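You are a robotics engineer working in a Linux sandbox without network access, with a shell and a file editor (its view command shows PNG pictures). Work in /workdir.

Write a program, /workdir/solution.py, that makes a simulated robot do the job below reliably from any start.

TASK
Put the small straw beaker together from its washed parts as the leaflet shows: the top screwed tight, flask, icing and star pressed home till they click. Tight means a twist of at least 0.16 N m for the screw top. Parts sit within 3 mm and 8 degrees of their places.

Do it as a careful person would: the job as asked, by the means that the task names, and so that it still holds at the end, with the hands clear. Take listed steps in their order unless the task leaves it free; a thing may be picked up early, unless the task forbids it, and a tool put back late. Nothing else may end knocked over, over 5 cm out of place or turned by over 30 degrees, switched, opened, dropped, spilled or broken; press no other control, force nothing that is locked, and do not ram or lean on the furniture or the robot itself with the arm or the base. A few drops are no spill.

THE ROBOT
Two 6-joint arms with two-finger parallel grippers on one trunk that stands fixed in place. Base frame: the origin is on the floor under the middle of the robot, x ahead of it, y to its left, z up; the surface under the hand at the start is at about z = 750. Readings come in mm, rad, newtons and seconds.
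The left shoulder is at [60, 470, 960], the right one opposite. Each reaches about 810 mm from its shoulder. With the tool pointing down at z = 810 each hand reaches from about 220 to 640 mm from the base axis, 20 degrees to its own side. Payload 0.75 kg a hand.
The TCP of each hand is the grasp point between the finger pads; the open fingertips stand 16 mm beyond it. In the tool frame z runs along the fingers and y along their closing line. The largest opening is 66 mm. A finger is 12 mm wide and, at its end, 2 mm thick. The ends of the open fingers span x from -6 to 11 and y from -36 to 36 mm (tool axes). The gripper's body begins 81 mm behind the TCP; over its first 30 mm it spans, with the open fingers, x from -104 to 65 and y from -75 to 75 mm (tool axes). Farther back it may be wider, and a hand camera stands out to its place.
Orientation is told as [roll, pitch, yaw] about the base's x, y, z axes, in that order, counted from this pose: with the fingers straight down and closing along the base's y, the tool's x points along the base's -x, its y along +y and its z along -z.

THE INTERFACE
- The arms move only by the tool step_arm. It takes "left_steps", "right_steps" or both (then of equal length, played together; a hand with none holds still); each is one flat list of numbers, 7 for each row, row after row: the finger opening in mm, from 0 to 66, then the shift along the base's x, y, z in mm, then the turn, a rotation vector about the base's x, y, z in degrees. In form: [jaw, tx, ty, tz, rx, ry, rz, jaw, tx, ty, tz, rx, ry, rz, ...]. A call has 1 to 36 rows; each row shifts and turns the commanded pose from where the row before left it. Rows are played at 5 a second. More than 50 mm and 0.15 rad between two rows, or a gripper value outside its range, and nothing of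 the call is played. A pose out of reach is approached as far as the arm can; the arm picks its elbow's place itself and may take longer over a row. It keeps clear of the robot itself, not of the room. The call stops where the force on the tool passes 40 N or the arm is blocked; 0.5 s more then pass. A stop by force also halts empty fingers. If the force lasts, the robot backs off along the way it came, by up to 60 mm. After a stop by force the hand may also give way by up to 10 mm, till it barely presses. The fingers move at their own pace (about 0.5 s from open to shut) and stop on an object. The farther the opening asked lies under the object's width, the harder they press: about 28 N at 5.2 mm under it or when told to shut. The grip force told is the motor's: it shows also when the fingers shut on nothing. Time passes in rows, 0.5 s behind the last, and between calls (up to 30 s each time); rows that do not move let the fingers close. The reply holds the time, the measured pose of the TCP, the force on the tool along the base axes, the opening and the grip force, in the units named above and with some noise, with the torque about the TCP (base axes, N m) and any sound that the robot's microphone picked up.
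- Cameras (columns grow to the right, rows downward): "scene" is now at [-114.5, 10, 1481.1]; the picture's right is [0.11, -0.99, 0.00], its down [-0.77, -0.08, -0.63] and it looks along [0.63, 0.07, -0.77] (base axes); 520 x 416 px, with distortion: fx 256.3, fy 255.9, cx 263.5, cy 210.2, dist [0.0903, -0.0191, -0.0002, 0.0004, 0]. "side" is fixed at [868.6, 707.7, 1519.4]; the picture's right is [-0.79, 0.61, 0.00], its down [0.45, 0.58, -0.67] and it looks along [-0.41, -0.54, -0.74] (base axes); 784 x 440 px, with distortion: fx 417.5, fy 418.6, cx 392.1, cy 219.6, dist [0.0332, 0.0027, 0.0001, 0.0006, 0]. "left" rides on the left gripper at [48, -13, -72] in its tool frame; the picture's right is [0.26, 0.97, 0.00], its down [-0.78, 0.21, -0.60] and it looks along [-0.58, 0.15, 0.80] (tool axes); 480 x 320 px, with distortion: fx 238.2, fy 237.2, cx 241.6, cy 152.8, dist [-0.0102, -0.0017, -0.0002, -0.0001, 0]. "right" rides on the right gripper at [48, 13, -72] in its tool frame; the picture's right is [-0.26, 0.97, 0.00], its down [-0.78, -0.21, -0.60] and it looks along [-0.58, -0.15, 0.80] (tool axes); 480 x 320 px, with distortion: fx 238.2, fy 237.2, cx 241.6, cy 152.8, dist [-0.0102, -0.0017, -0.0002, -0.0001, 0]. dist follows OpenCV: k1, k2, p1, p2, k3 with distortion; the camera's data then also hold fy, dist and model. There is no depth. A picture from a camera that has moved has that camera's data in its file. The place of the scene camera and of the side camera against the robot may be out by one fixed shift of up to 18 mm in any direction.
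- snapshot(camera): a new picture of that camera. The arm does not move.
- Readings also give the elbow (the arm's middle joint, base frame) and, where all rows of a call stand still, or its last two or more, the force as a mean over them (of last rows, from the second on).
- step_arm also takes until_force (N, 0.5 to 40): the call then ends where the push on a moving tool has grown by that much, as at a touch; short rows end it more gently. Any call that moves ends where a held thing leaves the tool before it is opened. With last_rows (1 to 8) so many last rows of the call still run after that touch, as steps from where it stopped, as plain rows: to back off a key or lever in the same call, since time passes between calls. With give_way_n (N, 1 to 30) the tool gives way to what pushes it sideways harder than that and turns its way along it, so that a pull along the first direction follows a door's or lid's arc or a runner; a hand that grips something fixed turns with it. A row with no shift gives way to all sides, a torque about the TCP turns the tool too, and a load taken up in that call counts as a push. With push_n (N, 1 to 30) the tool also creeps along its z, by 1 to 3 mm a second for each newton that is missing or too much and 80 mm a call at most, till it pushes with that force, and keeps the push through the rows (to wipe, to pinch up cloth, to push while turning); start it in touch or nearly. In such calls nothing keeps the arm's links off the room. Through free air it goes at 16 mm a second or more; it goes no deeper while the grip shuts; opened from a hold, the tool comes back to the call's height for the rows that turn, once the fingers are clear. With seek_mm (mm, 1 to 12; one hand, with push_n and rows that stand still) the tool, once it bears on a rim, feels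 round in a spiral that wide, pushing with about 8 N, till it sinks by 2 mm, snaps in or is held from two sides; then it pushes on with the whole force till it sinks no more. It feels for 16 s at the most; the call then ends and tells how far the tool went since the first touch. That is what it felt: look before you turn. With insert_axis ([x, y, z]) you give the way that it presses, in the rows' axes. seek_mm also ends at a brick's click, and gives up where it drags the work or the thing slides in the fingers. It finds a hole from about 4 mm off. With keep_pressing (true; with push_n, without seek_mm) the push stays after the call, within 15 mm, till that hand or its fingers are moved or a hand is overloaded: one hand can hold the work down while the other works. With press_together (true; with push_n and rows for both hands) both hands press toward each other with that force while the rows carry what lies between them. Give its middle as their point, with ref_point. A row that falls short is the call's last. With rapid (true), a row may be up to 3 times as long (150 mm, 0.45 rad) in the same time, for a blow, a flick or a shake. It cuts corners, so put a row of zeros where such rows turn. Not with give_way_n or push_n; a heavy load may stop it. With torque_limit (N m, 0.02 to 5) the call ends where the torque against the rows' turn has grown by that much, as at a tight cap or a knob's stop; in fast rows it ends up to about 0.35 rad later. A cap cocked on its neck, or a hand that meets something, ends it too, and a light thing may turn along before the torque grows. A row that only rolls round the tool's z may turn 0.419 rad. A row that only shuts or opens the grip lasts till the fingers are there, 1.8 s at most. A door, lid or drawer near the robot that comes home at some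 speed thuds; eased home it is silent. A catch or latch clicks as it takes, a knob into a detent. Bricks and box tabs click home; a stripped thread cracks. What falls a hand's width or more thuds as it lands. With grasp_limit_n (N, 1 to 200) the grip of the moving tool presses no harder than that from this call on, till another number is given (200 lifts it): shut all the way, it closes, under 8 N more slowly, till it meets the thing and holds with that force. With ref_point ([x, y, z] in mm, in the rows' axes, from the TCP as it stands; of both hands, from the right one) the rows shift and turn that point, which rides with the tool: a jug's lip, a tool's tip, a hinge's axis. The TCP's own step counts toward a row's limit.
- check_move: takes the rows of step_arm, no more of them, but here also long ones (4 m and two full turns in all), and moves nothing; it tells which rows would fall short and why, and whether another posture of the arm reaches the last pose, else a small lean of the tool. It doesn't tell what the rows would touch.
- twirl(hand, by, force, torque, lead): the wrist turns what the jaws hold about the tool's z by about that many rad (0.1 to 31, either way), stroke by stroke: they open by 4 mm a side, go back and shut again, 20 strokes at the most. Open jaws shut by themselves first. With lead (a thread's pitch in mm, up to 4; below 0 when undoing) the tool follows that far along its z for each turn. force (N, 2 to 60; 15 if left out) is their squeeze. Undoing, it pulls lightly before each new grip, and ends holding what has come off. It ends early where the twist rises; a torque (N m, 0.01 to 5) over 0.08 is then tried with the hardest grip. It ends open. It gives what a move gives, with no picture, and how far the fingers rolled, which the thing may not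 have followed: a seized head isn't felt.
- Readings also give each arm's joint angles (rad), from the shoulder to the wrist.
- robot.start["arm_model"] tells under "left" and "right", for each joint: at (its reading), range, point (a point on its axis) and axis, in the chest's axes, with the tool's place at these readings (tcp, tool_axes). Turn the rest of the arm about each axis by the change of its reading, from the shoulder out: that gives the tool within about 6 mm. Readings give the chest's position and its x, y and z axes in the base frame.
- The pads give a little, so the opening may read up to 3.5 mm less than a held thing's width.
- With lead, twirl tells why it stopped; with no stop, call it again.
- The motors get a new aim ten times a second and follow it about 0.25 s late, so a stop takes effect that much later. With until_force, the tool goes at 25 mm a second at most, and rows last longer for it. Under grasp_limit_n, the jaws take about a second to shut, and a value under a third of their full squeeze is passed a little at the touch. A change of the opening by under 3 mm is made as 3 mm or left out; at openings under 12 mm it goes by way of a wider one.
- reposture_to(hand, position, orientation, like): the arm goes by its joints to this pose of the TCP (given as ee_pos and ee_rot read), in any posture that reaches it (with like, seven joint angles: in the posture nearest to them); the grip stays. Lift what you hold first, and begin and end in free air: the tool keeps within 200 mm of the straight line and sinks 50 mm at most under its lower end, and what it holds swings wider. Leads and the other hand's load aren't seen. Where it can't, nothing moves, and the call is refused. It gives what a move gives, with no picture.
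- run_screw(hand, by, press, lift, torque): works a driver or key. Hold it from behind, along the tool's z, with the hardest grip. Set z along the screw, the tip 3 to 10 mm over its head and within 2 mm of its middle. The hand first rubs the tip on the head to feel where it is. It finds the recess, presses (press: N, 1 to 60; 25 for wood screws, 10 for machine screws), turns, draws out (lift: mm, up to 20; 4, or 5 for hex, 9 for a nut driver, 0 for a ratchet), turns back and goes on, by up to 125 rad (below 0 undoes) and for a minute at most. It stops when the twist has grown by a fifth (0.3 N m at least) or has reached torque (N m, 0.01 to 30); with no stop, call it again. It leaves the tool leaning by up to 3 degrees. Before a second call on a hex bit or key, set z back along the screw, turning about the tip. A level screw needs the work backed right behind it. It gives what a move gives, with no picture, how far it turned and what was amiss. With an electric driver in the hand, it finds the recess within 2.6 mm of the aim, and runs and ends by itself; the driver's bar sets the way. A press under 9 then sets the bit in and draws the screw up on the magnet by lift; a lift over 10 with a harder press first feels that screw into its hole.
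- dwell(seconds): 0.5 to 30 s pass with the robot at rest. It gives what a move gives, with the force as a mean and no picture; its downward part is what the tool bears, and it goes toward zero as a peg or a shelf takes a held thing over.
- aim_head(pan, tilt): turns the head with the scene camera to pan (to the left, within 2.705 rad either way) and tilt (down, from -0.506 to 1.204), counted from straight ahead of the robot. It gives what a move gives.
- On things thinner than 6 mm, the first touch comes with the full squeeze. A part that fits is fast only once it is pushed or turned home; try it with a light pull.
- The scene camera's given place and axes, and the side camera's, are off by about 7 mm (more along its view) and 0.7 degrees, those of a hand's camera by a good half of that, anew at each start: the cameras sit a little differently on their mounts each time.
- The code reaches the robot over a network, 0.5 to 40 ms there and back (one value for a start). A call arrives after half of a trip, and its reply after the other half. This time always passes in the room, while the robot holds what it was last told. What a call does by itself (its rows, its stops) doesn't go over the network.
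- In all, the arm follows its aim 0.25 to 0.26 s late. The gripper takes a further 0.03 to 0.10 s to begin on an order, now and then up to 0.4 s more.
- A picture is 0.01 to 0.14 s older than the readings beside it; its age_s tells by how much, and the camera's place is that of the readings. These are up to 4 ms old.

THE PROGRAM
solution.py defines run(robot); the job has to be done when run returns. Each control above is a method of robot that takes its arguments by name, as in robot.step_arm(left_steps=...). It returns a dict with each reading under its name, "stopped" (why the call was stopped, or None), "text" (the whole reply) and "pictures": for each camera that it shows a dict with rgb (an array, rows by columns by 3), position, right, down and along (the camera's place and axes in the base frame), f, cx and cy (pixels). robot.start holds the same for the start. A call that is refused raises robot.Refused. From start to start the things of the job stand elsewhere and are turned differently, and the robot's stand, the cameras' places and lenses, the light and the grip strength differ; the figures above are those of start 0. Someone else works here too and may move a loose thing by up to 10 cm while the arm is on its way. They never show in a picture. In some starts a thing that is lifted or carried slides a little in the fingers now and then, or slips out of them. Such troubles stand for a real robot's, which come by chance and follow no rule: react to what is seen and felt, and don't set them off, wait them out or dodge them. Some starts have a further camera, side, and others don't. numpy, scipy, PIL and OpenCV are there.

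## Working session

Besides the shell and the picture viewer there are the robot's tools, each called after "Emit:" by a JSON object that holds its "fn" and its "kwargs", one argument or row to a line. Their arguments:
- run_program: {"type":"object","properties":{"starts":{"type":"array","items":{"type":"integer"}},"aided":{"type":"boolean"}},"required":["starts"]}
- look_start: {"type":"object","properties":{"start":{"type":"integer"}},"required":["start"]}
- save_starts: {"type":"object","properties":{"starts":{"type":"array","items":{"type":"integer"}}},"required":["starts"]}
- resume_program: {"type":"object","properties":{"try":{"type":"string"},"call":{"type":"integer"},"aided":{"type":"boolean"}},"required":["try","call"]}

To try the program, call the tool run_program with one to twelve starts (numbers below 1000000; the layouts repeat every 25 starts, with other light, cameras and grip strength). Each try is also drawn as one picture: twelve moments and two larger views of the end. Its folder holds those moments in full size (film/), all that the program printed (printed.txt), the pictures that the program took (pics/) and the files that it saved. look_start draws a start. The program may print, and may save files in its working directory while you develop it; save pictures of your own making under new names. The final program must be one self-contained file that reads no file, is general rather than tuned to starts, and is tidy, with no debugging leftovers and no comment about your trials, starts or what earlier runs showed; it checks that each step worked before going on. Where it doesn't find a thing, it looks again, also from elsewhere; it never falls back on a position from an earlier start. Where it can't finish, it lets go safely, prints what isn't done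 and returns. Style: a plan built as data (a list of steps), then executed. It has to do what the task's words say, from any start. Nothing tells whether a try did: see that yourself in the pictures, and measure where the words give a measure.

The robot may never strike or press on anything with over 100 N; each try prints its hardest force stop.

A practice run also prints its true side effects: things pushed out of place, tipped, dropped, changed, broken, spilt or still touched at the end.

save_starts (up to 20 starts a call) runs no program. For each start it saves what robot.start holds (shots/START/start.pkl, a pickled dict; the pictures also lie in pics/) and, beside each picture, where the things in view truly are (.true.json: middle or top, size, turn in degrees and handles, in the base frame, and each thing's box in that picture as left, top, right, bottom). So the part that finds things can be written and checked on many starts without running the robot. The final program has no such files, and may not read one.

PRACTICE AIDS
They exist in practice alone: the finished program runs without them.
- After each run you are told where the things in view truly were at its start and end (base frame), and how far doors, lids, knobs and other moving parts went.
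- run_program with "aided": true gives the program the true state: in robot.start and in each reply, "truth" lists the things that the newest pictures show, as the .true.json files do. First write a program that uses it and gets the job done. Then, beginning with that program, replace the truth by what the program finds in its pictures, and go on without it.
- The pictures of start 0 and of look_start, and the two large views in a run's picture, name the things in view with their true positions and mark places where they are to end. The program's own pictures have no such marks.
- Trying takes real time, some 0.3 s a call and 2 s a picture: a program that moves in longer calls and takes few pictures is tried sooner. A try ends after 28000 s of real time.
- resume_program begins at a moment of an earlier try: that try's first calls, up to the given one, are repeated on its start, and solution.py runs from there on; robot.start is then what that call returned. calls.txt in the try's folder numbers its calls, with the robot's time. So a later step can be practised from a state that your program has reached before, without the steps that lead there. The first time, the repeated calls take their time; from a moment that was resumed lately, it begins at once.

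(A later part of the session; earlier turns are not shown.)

```bash
cd /workdir; cat src/a_geom.py src/b_parts.py
```

```text
"""Puts the small straw beaker together from its washed parts, as the leaflet shows.

Both hand cameras survey the table. Fitting models of the parts to these pictures finds the parts
and calibrates the arms. Each part is then picked, measured in the hand, lined up over the beaker
by sight, set down by feel and checked. Lengths are in mm, angles in rad.
"""
import itertools
from dataclasses import dataclass, replace

import cv2
import numpy as np
from scipy.spatial import cKDTree
from scipy.spatial.transform import Rotation

# ---------------------------------------------------------------- geometry and kinematics

TABLE = 750.0
X, Y, Z = np.eye(3)
DEG = np.pi / 180
HANDS = ("left", "right")
OTHER = {"left": "right", "right": "left"}
SIDE = {"left": 1, "right": -1}
SHOULDER = {hand: np.array([60.0, 470.0 * SIDE[hand], 960.0]) for hand in HANDS}
UPPER_ARM, FOREARM, HAND_LENGTH = np.array([59.55, 0.0, 300.0]), 300.0, 199.8
JOINT_LOW = np.array([-3.054, -1.815, 0.035, -3.054, -1.832, -3.054])
JOINT_HIGH = np.array([3.054, 1.221, 3.106, 3.054, 2.199, 3.054])
TOOL_DOWN = np.diag([-1.0, 1.0, -1.0])
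OPEN = 66.0


def unit(v):
    return np.asarray(v, float) / np.linalg.norm(v)


def turn(rotvec):
    return cv2.Rodrigues(np.asarray(rotvec, float))[0]


def rotvec_of(rotation):
    return Rotation.from_matrix(rotation).as_rotvec()


def wrap(angle, period=2 * np.pi):
    return (angle + period / 2) % period - period / 2


def heading(v):
    return np.arctan2(v[1], v[0])


def angle_between(a, b):
    return np.arccos(np.clip(np.dot(unit(a), unit(b)), -1, 1))


def swing(a, b):
    """The smallest rotation that takes direction a to direction b."""
    axis = np.cross(a, b)
    return turn(axis / (np.linalg.norm(axis) + 1e-12) * angle_between(a, b))


def frame(position=(0, 0, 0), rotation=np.eye(3)):
    pose = np.eye(4)
    pose[:3, :3], pose[:3, 3] = rotation, position
    return pose


def inverse(pose):
    return np.linalg.inv(pose)


def shifted(pose, shift):
    return frame(pose[:3, 3] + shift, pose[:3, :3])


def apply(pose, points):
    return np.asarray(points, float) @ pose[:3, :3].T + pose[:3, 3]


def blend(a, b, share):
    rotation = turn(share * rotvec_of(b[:3, :3] @ a[:3, :3].T)) @ a[:3, :3]
    return frame(a[:3, 3] + share * (b[:3, 3] - a[:3, 3]), rotation)


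def tool_rotation(yaw, lean=0.0):
    """Fingers down and closing level, their tips leaning toward the heading yaw."""
    return turn(yaw * Z) @ turn(-lean * Y) @ TOOL_DOWN


def forward(hand, q):
    """The tool's pose, the elbow and the wrist at the joint angles q."""
    spin = -SIDE[hand] * Z
    rotation = turn(q[0] * spin) @ turn(q[1] * Y)
    elbow = SHOULDER[hand] + rotation @ UPPER_ARM
    rotation = rotation @ turn(q[2] * Y)
    wrist = elbow + FOREARM * rotation[:, 2]
    rotation = rotation @ turn(q[3] * spin) @ turn(q[4] * Y) @ turn(q[5] * spin)
    return frame(wrist + HAND_LENGTH * rotation[:, 2], rotation), elbow, wrist


def joints_for(hand, pose):
    """Joint angles for a tool pose with the elbow up; None where the wrist is out of reach."""
    wrist = pose[:3, 3] - HAND_LENGTH * pose[:3, 2] - SHOULDER[hand]
    length, crook = np.linalg.norm(UPPER_ARM), np.arctan2(UPPER_ARM[0], UPPER_ARM[2])
    cosine = (wrist @ wrist - length ** 2 - FOREARM ** 2) / (2 * length * FOREARM)
    if abs(cosine) >= 1:
        return None
    bend, waist = np.arccos(cosine), heading(wrist)
    shoulder = (np.arctan2(np.hypot(*wrist[:2]), wrist[2]) - crook
                - np.arctan2(FOREARM * np.sin(bend), length + FOREARM * cosine))
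    rest = (turn(waist * Z) @ turn((shoulder + bend + crook) * Y)).T @ pose[:3, :3]
    sign = -SIDE[hand]
    return np.array([sign * waist, shoulder, bend + crook, sign * heading(rest[:, 2]),
                     np.arccos(np.clip(rest[2, 2], -1, 1)), sign * np.arctan2(rest[2, 1], -rest[2, 0])])


# ---------------------------------------------------------------- meshes


def skin(rings, closed=False):
    """Triangles over a row of vertex rings; the ends are capped unless the row closes on itself."""
    rings = np.asarray(rings, float)
    count, size = rings.shape[:2]
    vertices, faces = rings.reshape(-1, 3), []
    for i, j in itertools.product(range(count - 1 + closed), range(size)):
        a, b = i * size + j, i * size + (j + 1) % size
        c, d = (i + 1) % count * size + (j + 1) % size, (i + 1) % count * size + j
        faces += [(a, b, c), (a, c, d)]
    if not closed:
        last, centre = (count - 1) * size, len(vertices)
        vertices = np.vstack([vertices, rings[0].mean(0), rings[-1].mean(0)])
        for j in range(size):
            faces += [(centre, (j + 1) % size, j), (centre + 1, last + j, last + (j + 1) % size)]
    faces = np.array(faces)
    return vertices, faces if np.linalg.det(vertices[faces]).sum() > 0 else faces[:, ::-1]


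def lathe(profile, hollow=True, at=(0, 0), sides=40):
    """A turned body from (radius, height) points; a hollow one's profile is its wall's section."""
    angles = np.arange(sides) * 2 * np.pi / sides
    return skin([np.c_[at[0] + r * np.cos(angles), at[1] + r * np.sin(angles), np.full(sides, z)]
                 for r, z in profile], hollow)


def ring(inner, outer, low, high, at=(0, 0)):
    return lathe([(inner, low), (outer, low), (outer, high), (inner, high)], at=at)


def box(low, high):
    corners = [(low[0], low[1]), (high[0], low[1]), (high[0], high[1]), (low[0], high[1])]
    return skin([[(x, y, z) for x, y in corners] for z in (low[2], high[2])])


def tube(path, radius):
    """A round bar along (x, z) points."""
    path = np.array([(x, 0.0, z) for x, z in path])
    angles = np.arange(12)[:, None] * np.pi / 6
    return skin([point + radius * (np.cos(angles) * Y + np.sin(angles) * np.cross(unit(along), Y))
                 for point, along in zip(path, np.gradient(path, axis=0))])


class Mesh:
    """Closed pieces of triangles, with each edge's two faces."""

    def __init__(self, *pieces):
        starts = np.cumsum([0] + [len(vertices) for vertices, _ in pieces])
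        self.vertices = np.vstack([vertices for vertices, _ in pieces])
        self.faces = np.vstack([faces + start for (_, faces), start in zip(pieces, starts)])
        corners = self.vertices[self.faces]
        normals = np.cross(corners[:, 1] - corners[:, 0], corners[:, 2] - corners[:, 0])
        self.areas = np.linalg.norm(normals, axis=1) / 2
        self.normals = normals / (2 * self.areas[:, None] + 1e-12)
        self.middles = corners.mean(1)
        pairs = np.sort(np.stack([self.faces, np.roll(self.faces, -1, 1)], 2).reshape(-1, 2), 1)
        order = np.lexsort(pairs.T)
        self.edges, self.sides = pairs[order[::2]], order.reshape(-1, 2) // 3
        self.sharp = (self.normals[self.sides[:, 0]] * self.normals[self.sides[:, 1]]).sum(1) < 0.6
        self.centre = (self.vertices.min(0) + self.vertices.max(0)) / 2
        self.radius = np.linalg.norm(self.vertices - self.centre, axis=1).max()

    def facing(self, eye):
        return ((eye - self.middles) * self.normals).sum(1) > 0

    def cloud(self, spacing):
        """Points all over the surface, about that far apart."""
        random = np.random.default_rng(0)
        count = int(8 * self.areas.sum() / spacing ** 2)
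        faces = random.choice(len(self.faces), count, p=self.areas / self.areas.sum())
        points = (random.dirichlet([1, 1, 1], count)[:, :, None] * self.vertices[self.faces[faces]]).sum(1)
        points = np.vstack([self.vertices, points])
        return points[np.unique(np.round(points / spacing), axis=0, return_index=True)[1]]


# ---------------------------------------------------------------- the things of the job


@dataclass
class Grip:
    """Where the fingers meet a part: they close across its axis, on a point of its x-z plane."""
    height: float
    width: float
    depth: float
    squeeze: float
    spins: tuple = tuple(range(0, 360, 10))
    aside: float = 0.0
    closing: float = 0.0
    leans: tuple = tuple(range(-170, 181, 10))
    corner: float = 0.0

    @property
    def pad(self):
        return np.array([FINGER_MIDDLE + self.corner, 0, FINGER_TIP - self.depth])


@dataclass
class Part:
    """A thing's shape about its own axis, z, and how it looks, lies and may be held."""
    name: str
    mesh: Mesh
    colour: complex = None
    stands_out: callable = None
    rests: tuple = (0,)
    grips: tuple = ()
    symmetry: float = 0.0
    reversible: bool = False
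    clear: bool = False
    soft: bool = False
    trusted: callable = lambda points: np.ones(len(points), bool)

    def __post_init__(self):
        self.cloud = self.mesh.cloud(max(2.0, self.mesh.radius / 30))
        self.sparse = self.mesh.cloud(max(5.0, self.mesh.radius / 9))


def chroma(rgb):
    """Hue and saturation as one complex number."""
    red, green, blue = np.moveaxis(np.asarray(rgb, np.float32), -1, 0)
    light = (red + green + blue) / 3 + 15
    return (red - (green + blue) / 2) / light + 0.866j * (green - blue) / light


def brightness(rgb):
    return np.log(rgb.sum(-1) + 30)


def darkness(rgb):
    return -brightness(rgb)


def blueness(rgb):
    return 2.5 * (np.log(rgb[..., 2] + 15) - np.log(rgb[..., 0] + 15))


def finger_mesh(side):
    sections = [(17.8, -1.6, 8.4, 0, 1.5), (-32, -19.1, 18.2, 4.6, 23.3), (-44, -29, 29, 5, 28), (-58, -29, 29, 5, 28)]
    return Mesh(skin([[(back, side * inner, z), (front, side * inner, z), (front, side * outer, z),
                       (back, side * outer, z)] for z, back, front, inner, outer in sections]))


def collar_mesh():
    handle = np.array([(30, 1), (49.5, -0.3), (56.2, -6.5), (61.8, -26), (61.4, -32.2), (54.8, -46.8), (50.5, -56)])
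    return Mesh(ring(21.5, 28, 0, 4.8), tube(handle, 4.2), tube(handle * [-1, 1], 4.2))


def icing_mesh():
    angles = np.arange(40) * np.pi / 20
    profile = [(4, 0, 0), (24.4, 0, 0.6), (26.2, 1.9, 0.6), (26.2, 9, 0.6), (21.7, 14.8, 0.4), (10, 17, 0), (4, 17.5, 0)]
    return Mesh(skin([np.c_[(r + wave * np.cos(8 * angles))[:, None] * np.c_[np.cos(angles), np.sin(angles)],
                            np.full(40, z)] for r, z, wave in profile], closed=True))


def star_mesh():
    angles, radii = np.arange(10) * np.pi / 5, np.tile([20, 12.1], 5)
    faces = [np.c_[radii * np.sin(angles), np.full(10, y), 37.5 + radii * np.cos(angles)] for y in (-5.3, 5.3)]
    return Mesh(skin(faces), ring(4.2, 7.5, 0, 26.6))


def board_mesh():
    return Mesh(box((-130, -75, 0), (130, 75, 8)), ring(4.5, 8, 7, 55, (95, 45)),
                box((-101, -64, 7), (-89, -16, 22)), lathe([(15, 21), (15, 26.5)], False, (-95, -40)),
                box((-41, -46, 7), (36, -34, 22)), lathe([(8, 21), (8, 26.5)], False, (-25, -40)),
                lathe([(23, 7), (23, 76), (20, 76), (20, 82)], False, (-35, 35)),
                lathe([(3, 7), (3, 28)], False, (95, -40), 12))


def leaflet_mesh():
    return Mesh(skin([[(x, 0, 0), (x, 147, 265), (x, 149, 264), (x, 2, 0)] for x in (-210, 210)]))


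ACROSS, NEARLY_ACROSS = (0, 180), (0, 15, 30, 150, 165, 180, 195, 210, 330, 345)
PARTS = {part.name: part for part in [
    Part("boot", Mesh(lathe([(28, 0), (32, 0), (36, 35.3), (28, 35.3)])), stands_out=brightness,
         grips=[Grip(28, 8, 6, 10, closing=31.5)], soft=True),
    Part("flask", Mesh(lathe([(25.8, 0), (25.8, 107.5), (20.3, 108.6), (20.3, 133), (17.5, 133), (17.5, 113)], False)),
         stands_out=blueness, rests=(90, 0), grips=[Grip(75, 52, 12, 40), Grip(92, 52, 12, 40)], clear=True),
    Part("band", Mesh(ring(27, 30, 0, 31.6)), chroma((170, 150, 25)), rests=(0, 90), reversible=True,
         grips=[Grip(29, 3, 3, 20, closing=28.5)]),
    Part("collar", collar_mesh(), chroma((215, 115, 160)), rests=(0, 68), symmetry=np.pi,
         grips=[Grip(2.4, 56, 5, 15, NEARLY_ACROSS)]),
    Part("sieve", Mesh(lathe([(14.6, 0), (16.1, 2.8), (16.1, 95.8), (20.4, 95.8), (20.4, 97.6), (16.3, 97.6),
                              (16.3, 101), (14.4, 101), (14.4, 80)], False)),
         chroma((190, 45, 40)), rests=(0, 87, 180), grips=[Grip(96.7, 41, 3, 12)]),
    Part("seal", Mesh(ring(16.9, 20.4, 0, 4.8)), chroma((45, 100, 185)), reversible=True,
         grips=[Grip(8.2, 3.5, 0, 200, closing=20, leans=(30,), corner=4.1)]),
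    Part("top", Mesh(lathe([(22, 0), (27.1, 0), (27.1, 27.4), (8.8, 27.4), (8.8, 39), (4, 39), (4, 24), (22, 24)])),
         chroma((135, 75, 42)), rests=(0, 90, 155), grips=[Grip(17, 54, 8, 20)]),
    Part("straw", Mesh(lathe([(3.5, 0), (3.5, 106.5), (7.3, 106.5), (7.3, 109.7), (3.5, 109.7), (3.5, 139)],
                             False, sides=20)),
         chroma((180, 100, 22)), rests=(88,), grips=[Grip(126, 7, 5, 8)], soft=True),
    Part("loop", Mesh(ring(10, 15, 0, 4.2), ring(11, 15, 0, 4.2, (48, 0)), box((12, -5, 0.01), (35.5, 5, 4.19))),
         chroma((135, 90, 190)), symmetry=2 * np.pi, reversible=True, grips=[Grip(2.1, 30, 4, 10, ACROSS, aside=48)],
         soft=True),
    Part("icing", icing_mesh(), chroma((110, 190, 175)), rests=(0, 180), symmetry=np.pi / 4,
         grips=[Grip(5.5, 52, 3.5, 40)]),
    Part("star", star_mesh(), chroma((215, 115, 160)), rests=(93,), symmetry=np.pi,
         grips=[Grip(43.7, 38, 4, 40, (90, 270))]),
    Part("board", board_mesh(), stands_out=brightness, symmetry=2 * np.pi),
    Part("leaflet", leaflet_mesh(), stands_out=brightness, symmetry=2 * np.pi),
]}
BOARD_HALF, BOARD_THICKNESS = np.array([130, 75]), 8
ON_BOARD = {"seal": frame((-95, -40, 22)), "loop": frame((-25, -40, 22)), "straw": frame((95, 45, 8))}

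FINGER_TIP, FINGER_MIDDLE = 17.8, 3.4
HAND_BOXES = np.array([[(-40, -76, -125), (40, 76, -78)], [(30, -32, -110), (68, 32, -58)],
                       [(-110, -35, -190), (0, 35, -78)], [(-35, -40, -235), (35, 40, -111)]], float)
HAND_PIECES = {side: Part("finger", finger_mesh(side), stands_out=darkness, trusted=lambda points: points[:, 2] > -20)
               for side in (-1, 1)}
HAND_PIECES[0] = Part("gripper", Mesh(*(box(*corners) for corners in HAND_BOXES)))
```

```bash
cd /workdir; cat src/c_vision.py
```

```text
# ---------------------------------------------------------------- fitting models to pictures

RESTING = (15, 15, 0.4, 0.3 * DEG, 0.3 * DEG, 15 * DEG)
LOOSE = (8, 8, 0.8, 1.5 * DEG, 1.5 * DEG, 10 * DEG)
HELD = (2, 2, 2, 4 * DEG, 4 * DEG, 4 * DEG)


class Unknown:
    """Numbers to be estimated, with the spread that is expected of them around zero."""

    def __init__(self, spread):
        self.spread = np.array(spread, float)
        self.x = np.zeros(len(spread))


@dataclass
class Posture:
    """An arm as its motors tell it."""
    pose: np.ndarray
    joints: np.ndarray
    width: float


class Calibration(Unknown):
    """How an arm and its camera differ from their readings: base pose, joint zeros, camera mount."""

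    def __init__(self, hand):
        super().__init__([6, 6, 3, DEG, DEG, 1.5 * DEG, DEG, DEG, 2 * DEG, 2 * DEG, 2 * DEG,
                          3, 3, 3, 0.6 * DEG, 0.6 * DEG, 0.6 * DEG])
        self.hand = hand
        self.told_mount = None

    def base(self):
        rotation, shoulder = turn(self.x[3:6]), SHOULDER[self.hand]
        return frame(shoulder + self.x[:3] - rotation @ shoulder, rotation)

    def zeros(self):
        return np.append(0, self.x[6:11])

    def correction(self, joints):
        true = self.base() @ forward(self.hand, joints + self.zeros())[0]
        return true @ inverse(forward(self.hand, joints)[0])

    def tool(self, posture):
        return self.correction(posture.joints) @ posture.pose

    def mount(self):
        return self.told_mount @ frame(self.x[11:14], turn(self.x[14:17]))


class Body(Unknown):
    """A thing in the room, in a hand or on a base; x shifts it, turns it about its middle and squashes it in the grip."""

    def __init__(self, part, home, spread=RESTING, hand=None, squash=0.0, base=None):
        super().__init__([*spread, 0.1 if hand and part.soft else 1e-4])
        self.x[6] = squash
        self.part, self.home, self.hand, self.base = part, home, hand, base
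        self.pivot = apply(home, part.mesh.centre)

    @property
    def pose(self):
        rotation = turn(self.x[3:6])
        pose = frame(self.pivot + self.x[:3] - rotation @ self.pivot, rotation) @ self.home
        return self.base.pose @ pose if self.base else pose

    @property
    def centre(self):
        return apply(self.pose, self.part.mesh.centre)

    def anew(self, spread):
        return Body(self.part, self.pose, spread, self.hand, self.x[6])

    def pose_in(self, view):
        return view.tool(self.hand) @ np.diag([1, 1 - self.x[6], 1, 1]) @ self.pose if self.hand else self.pose


class HandPiece:
    """A finger (side 1 or -1), placed by the opening read with each picture, or the gripper's body (side 0)."""

    def __init__(self, hand, side):
        self.part, self.hand, self.side = HAND_PIECES[side], hand, side
        self.base = None

    def pose_in(self, view):
        return view.tool(self.hand) @ frame(self.side * view.postures[self.hand].width / 2 * Y)


class View(Unknown):
    """A hand camera's picture; x is the small error of the pose that it was taken from."""

    def __init__(self, hand, picture, postures, calibrations):
        super().__init__([0.3, 0.3, 0.3, 0.06 * DEG, 0.06 * DEG, 0.06 * DEG])
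        self.hand, self.postures, self.calibrations = hand, postures, calibrations
        axes = np.column_stack([picture["right"], picture["down"], picture["along"]])
        self.told = frame(picture["position"], Rotation.from_matrix(axes).as_matrix())
        self.focal = np.array([picture["f"], picture.get("fy", picture["f"])])
        self.middle = np.array([picture["cx"], picture["cy"]])
        self.radial = picture.get("dist", (0, 0))[:2]
        self.height, self.width = picture["rgb"].shape[:2]
        self.fingers = [HandPiece(hand, side) for side in (-1, 1)]
        self.hands = self.fingers + [HandPiece(OTHER[hand], side) for side in (-1, 0, 1)]
        self.rgb = balanced(picture["rgb"])

    def tool(self, hand):
        calibration, posture = self.calibrations[hand], self.postures[hand]
        if hand != self.hand:
            return calibration.tool(posture)
        told = self.told @ frame(self.x[:3], turn(self.x[3:])) @ inverse(calibration.told_mount)
        return calibration.correction(posture.joints) @ told

    def camera(self):
        return self.tool(self.hand) @ self.calibrations[self.hand].mount()

    def sees(self, body):
        """The body's pose in the camera's frame."""
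        return inverse(self.camera()) @ body.pose_in(self)

    def project(self, points):
        flat = points[..., :2] / np.maximum(points[..., 2:], 1.0)
        square = np.minimum((flat ** 2).sum(-1, keepdims=True), 2.0)
        return flat * (1 + square * (self.radial[0] + square * self.radial[1])) * self.focal + self.middle

    def inside(self, pixels, margin=0):
        return np.all((pixels >= margin) & (pixels <= [self.width - 1 - margin, self.height - 1 - margin]), -1)

    def shows(self, body):
        """Whether some of the body is within the picture, and near enough to be of use."""
        points = apply(self.sees(body), body.part.sparse)
        return (self.inside(self.project(points), 4) & (points[:, 2] > 20) & (points[:, 2] < 700)).any()

    def triangles(self, body):
        """The body's faces that are turned to the camera, in the camera's frame."""
        pose, mesh = self.sees(body), body.part.mesh
        corners = apply(pose, mesh.vertices)[mesh.faces[mesh.facing(inverse(pose)[:3, 3])]]
        return corners[corners[:, :, 2].min(1) > 3]

    def mask(self, *bodies):
        mask = np.zeros((self.height, self.width), np.uint8)
        for body in bodies:
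            for corners in np.clip(self.project(self.triangles(body)) * 8, -1e5, 1e5).round().astype(np.int32):
                cv2.fillConvexPoly(mask, corners, 1, shift=3)
        return mask


def balanced(rgb):
    """The picture with its commonest colour, the table's, made neutral."""
    rgb = rgb.astype(np.float32)
    pixels = rgb[::4, ::4].reshape(-1, 3)
    light = pixels.mean(1)
    pixels = pixels[(light >= np.percentile(light, 45)) & (light < 245)]
    if len(pixels) == 0:
        return rgb
    level = np.median(pixels.mean(1))
    cast = np.median(pixels / (pixels.mean(1, keepdims=True) + 1e-3), axis=0)
    return (rgb / np.maximum(cast, 0.3) * (120 / max(level, 20))).astype(np.float32)


def likeness(rgb, part):
    """From 0 to 1: how much these colours are the part's."""
    ratio = chroma(rgb) / part.colour
    strength = np.clip((np.abs(ratio) - 0.25) / 0.35, 0, 1)
    return strength * np.exp(-(np.angle(ratio) / 0.35) ** 4)


def covered(points, triangles, slack):
    """Which points, in the camera's frame, lie behind one of the triangles."""
    if len(points) == 0:
        return np.zeros(0, bool)
    rays = points / points[:, 2:]
    flat = triangles[:, :, :2] / triangles[:, :, 2:]
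    near = np.all((flat.max(1) >= rays[:, :2].min(0)) & (flat.min(1) <= rays[:, :2].max(0)), 1)
    triangles = triangles[near & (np.abs(np.linalg.det(triangles)) > 1e-3)]
    shares = np.linalg.inv(triangles).astype(np.float32)
    a, b, c = (rays.astype(np.float32) @ shares[:, :, k].T for k in range(3))
    return ((a >= 0) & (b >= 0) & (c >= 0) & ((a + b + c) * (points[:, 2:] - slack) > 1)).any(1)


def outline(view, body, others):
    """Visible points of the body's edges, their normals in the picture, and which bound its shape."""
    pose, mesh = view.sees(body), body.part.mesh
    front = mesh.facing(inverse(pose)[:3, 3])[mesh.sides]
    ends = apply(pose, mesh.vertices)[mesh.edges]
    rim = front[:, 0] != front[:, 1]
    chosen = np.flatnonzero((rim | (mesh.sharp & front.all(1))) & (ends[:, :, 2].min(1) > 3))
    lengths = np.linalg.norm(np.diff(view.project(ends[chosen]), axis=1)[:, 0], axis=1)
    total = np.cumsum(np.minimum(lengths, 600))
    marks = np.arange(1.5, total[-1] if len(total) else 0, 3.0)
    slot = np.searchsorted(total, marks)
    share = ((total[slot] - marks) / np.minimum(lengths[slot], 600))[:, None]
    edge = chosen[slot]
    points = ends[edge, 0] * share + ends[edge, 1] * (1 - share)
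    planes = np.cross(ends[edge, 0], ends[edge, 1])
    planes *= -np.sign((planes * apply(pose, mesh.middles[mesh.sides[edge, 0]])).sum(1))[:, None]
    normals = planes[:, :2] / (np.linalg.norm(planes[:, :2], axis=1, keepdims=True) + 1e-9)
    keep = view.inside(view.project(points), 4) & body.part.trusted(apply(inverse(pose), points))
    points, normals, edge, share = points[keep], normals[keep], edge[keep], share[keep]
    step = np.c_[normals / view.focal, np.zeros(len(points))] * points[:, 2:]
    own = view.triangles(body)
    keep = ~covered(points + 0.05 * step, own, 0.6)
    others = [view.triangles(other) for other in others if other is not body and not other.part.clear]
    for side in (-2.5, 2.5) if others else ():
        keep &= ~covered(points + side * step, np.vstack(others), -1.5)
    outer = rim[edge] & ~covered(points + 1.5 * step, own, -1e4)
    return apply(inverse(pose), points[keep]), normals[keep], outer[keep]


@dataclass
class Match:
    """Points of a body's edges and the lines in a picture that they were found on."""
    view: View
    body: Body
    points: np.ndarray
    normals: np.ndarray
    found: np.ndarray
    weights: np.ndarray
    outer: np.ndarray

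    def misses(self):
        pixels = self.view.project(apply(self.view.sees(self.body), self.points))
        return ((pixels - self.found) * self.normals).sum(1)

    def agreed(self):
        """Which of the points that bound the body's shape were found where they belong."""
        return ((np.abs(self.misses()) < 1.0) & (self.weights > 0.25))[self.outer]


def match(view, body, others, reach):
    """Looks for each edge point along its normal, up to reach pixels off."""
    part = body.part
    points, normals, outer = outline(view, body, [*others, *view.hands])
    if reach > 3 and not part.clear:
        points, normals, outer = points[outer], normals[outer], outer[outer]
    pixels = view.project(apply(view.sees(body), points))
    if len(points) == 0:
        return Match(view, body, points, normals, pixels, np.zeros(0), outer)
    offsets = np.arange(-reach - 3, reach + 3.1, 0.5)
    lines = pixels[:, None] + offsets[:, None] * normals[:, None]
    along = (normals[:, ::-1] * [-1, 1])[:, None]
    colours = sum(cv2.remap(view.rgb, (lines + k * along).astype(np.float32), None, cv2.INTER_CUBIC,
                            borderMode=cv2.BORDER_REPLICATE) for k in (-1, 0, 1)) / 3
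    within, beyond = colours[:, 3:-9], colours[:, 9:-3]
    slope = colours[:, 7:-5] - colours[:, 5:-7]
    change = beyond - within
    change -= 0.6 * change.mean(-1, keepdims=True)
    contrast = np.linalg.norm(change, axis=-1)
    steepness = np.maximum((slope * change).sum(-1) / (contrast + 1e-6), 0)
    if part.colour is None:
        fitting = np.where(part.stands_out(np.maximum(within, 0)) > part.stands_out(np.maximum(beyond, 0)), 1.0, 0.1)
    else:
        fitting = likeness(colours[:, 2:-10], part) * (1 - 0.6 * likeness(colours[:, 10:-2], part))
    fitting = np.where(outer[:, None], fitting, 0.4)
    offsets = offsets[6:-6]
    peak = np.zeros(steepness.shape, bool)
    peak[:, 1:-1] = (steepness[:, 1:-1] >= steepness[:, :-2]) & (steepness[:, 1:-1] > steepness[:, 2:])
    quality = peak * fitting * steepness / (steepness + 6)
    best = np.clip(np.argmax(quality * np.exp(-0.5 * (offsets / reach) ** 2), 1), 1, len(offsets) - 2)
    rows = np.arange(len(points))
    before, top, after = (steepness[rows, best + k] for k in (-1, 0, 1))
    offset = offsets[best] + 0.25 * np.clip((after - before) / (2 * top - before - after + 1e-6), -1, 1)
    weights = np.where(top > 2.5, quality[rows, best], 0)
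    return Match(view, body, points, normals, pixels + offset[:, None] * normals, weights, outer)


def adjust(matches, unknowns, tolerance=0.7, rounds=3):
    """Robust least squares of the unknowns on the matched edges; gives their covariance."""
    sizes = np.cumsum([0] + [len(unknown.x) for unknown in unknowns])
    columns = {id(unknown): np.arange(a, b) for unknown, a, b in zip(unknowns, sizes, sizes[1:])}
    prior = np.concatenate([unknown.spread for unknown in unknowns]) ** -2.0
    matches = [m for m in matches if len(m.points)]
    links = [sensitivity(m, [u for u in unknowns if bears_on(u, m)]) for m in matches]
    for _ in range(rounds):
        normal = np.diag(prior)
        gradient = prior * np.concatenate([unknown.x for unknown in unknowns])
        for m, (used, link) in zip(matches, links):
            if not used:
                continue
            seen = apply(m.view.sees(m.body), m.points)
            pull = m.normals * m.view.focal / seen[:, 2:]
            pull = np.c_[pull, -(pull * seen[:, :2]).sum(1) / seen[:, 2]]
            jacobian = (pull[:, :, None] * np.c_[seen, np.ones(len(seen))][:, None]).reshape(-1, 12) @ link
            misses = ((m.view.project(seen) - m.found) * m.normals).sum(1)
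            weights = m.weights / (1 + (misses / tolerance) ** 2) ** 2 / max(tolerance, 0.8) ** 2
            index = np.concatenate([columns[id(unknown)] for unknown in used])
            normal[np.ix_(index, index)] += jacobian.T @ (jacobian * weights[:, None])
            gradient[index] += jacobian.T @ (misses * weights)
        step = np.linalg.solve(normal, -gradient)
        for unknown in unknowns:
            unknown.x += step[columns[id(unknown)]]
    return np.linalg.inv(normal)


def bears_on(unknown, m):
    if isinstance(unknown, Calibration):
        return unknown.hand in (m.view.hand, m.body.hand)
    return unknown is m.view or unknown is m.body or unknown is m.body.base


def sensitivity(m, unknowns, step=1e-5):
    """How the body moves in the camera's frame with each of the unknown numbers."""
    back, changes = inverse(m.view.sees(m.body)), []
    for unknown in unknowns:
        for k in range(len(unknown.x)):
            unknown.x[k] += step
            changes.append((m.view.sees(m.body) @ back - np.eye(4))[:3].ravel() / step)
            unknown.x[k] -= step
    return unknowns, np.array(changes).T


def refine(views, bodies, others, reaches=(12, 6, 3, 2), moving_views=True):
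    """Fits the bodies to the pictures, from coarse to fine; gives the last matches."""
    for reach in reaches:
        matches = [match(view, body, others, reach) for view in views for body in bodies]
        adjust(matches, [*bodies, *views] if moving_views else bodies, max(reach / 3, 0.5))
    return matches


def support(matches, *bodies, doubt=4):
    """The share of the bodies' visible outline that the pictures bear out."""
    agreed = np.concatenate([[], *(m.agreed() for m in matches if m.body in bodies)])
    return agreed.sum() / (len(agreed) + doubt)


def calibrate_mount(view):
    """Places the camera on its hand by the fingers' edges, trying from several sides."""
    calibration, tried = view.calibrations[view.hand], []
    for start in itertools.product((-4, 0, 4), repeat=3):
        calibration.x[11:] = [*start, 0, 0, 0]
        for reach in (12, 8, 4):
            matches = [match(view, finger, [], reach) for finger in view.fingers]
            adjust(matches, [calibration], reach / 3, 2)
        tried.append((np.concatenate([m.agreed() for m in matches]).mean(), list(calibration.x)))
        if tried[-1][0] > 0.95:
            break
    calibration.x[:] = max(tried)[1]
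```

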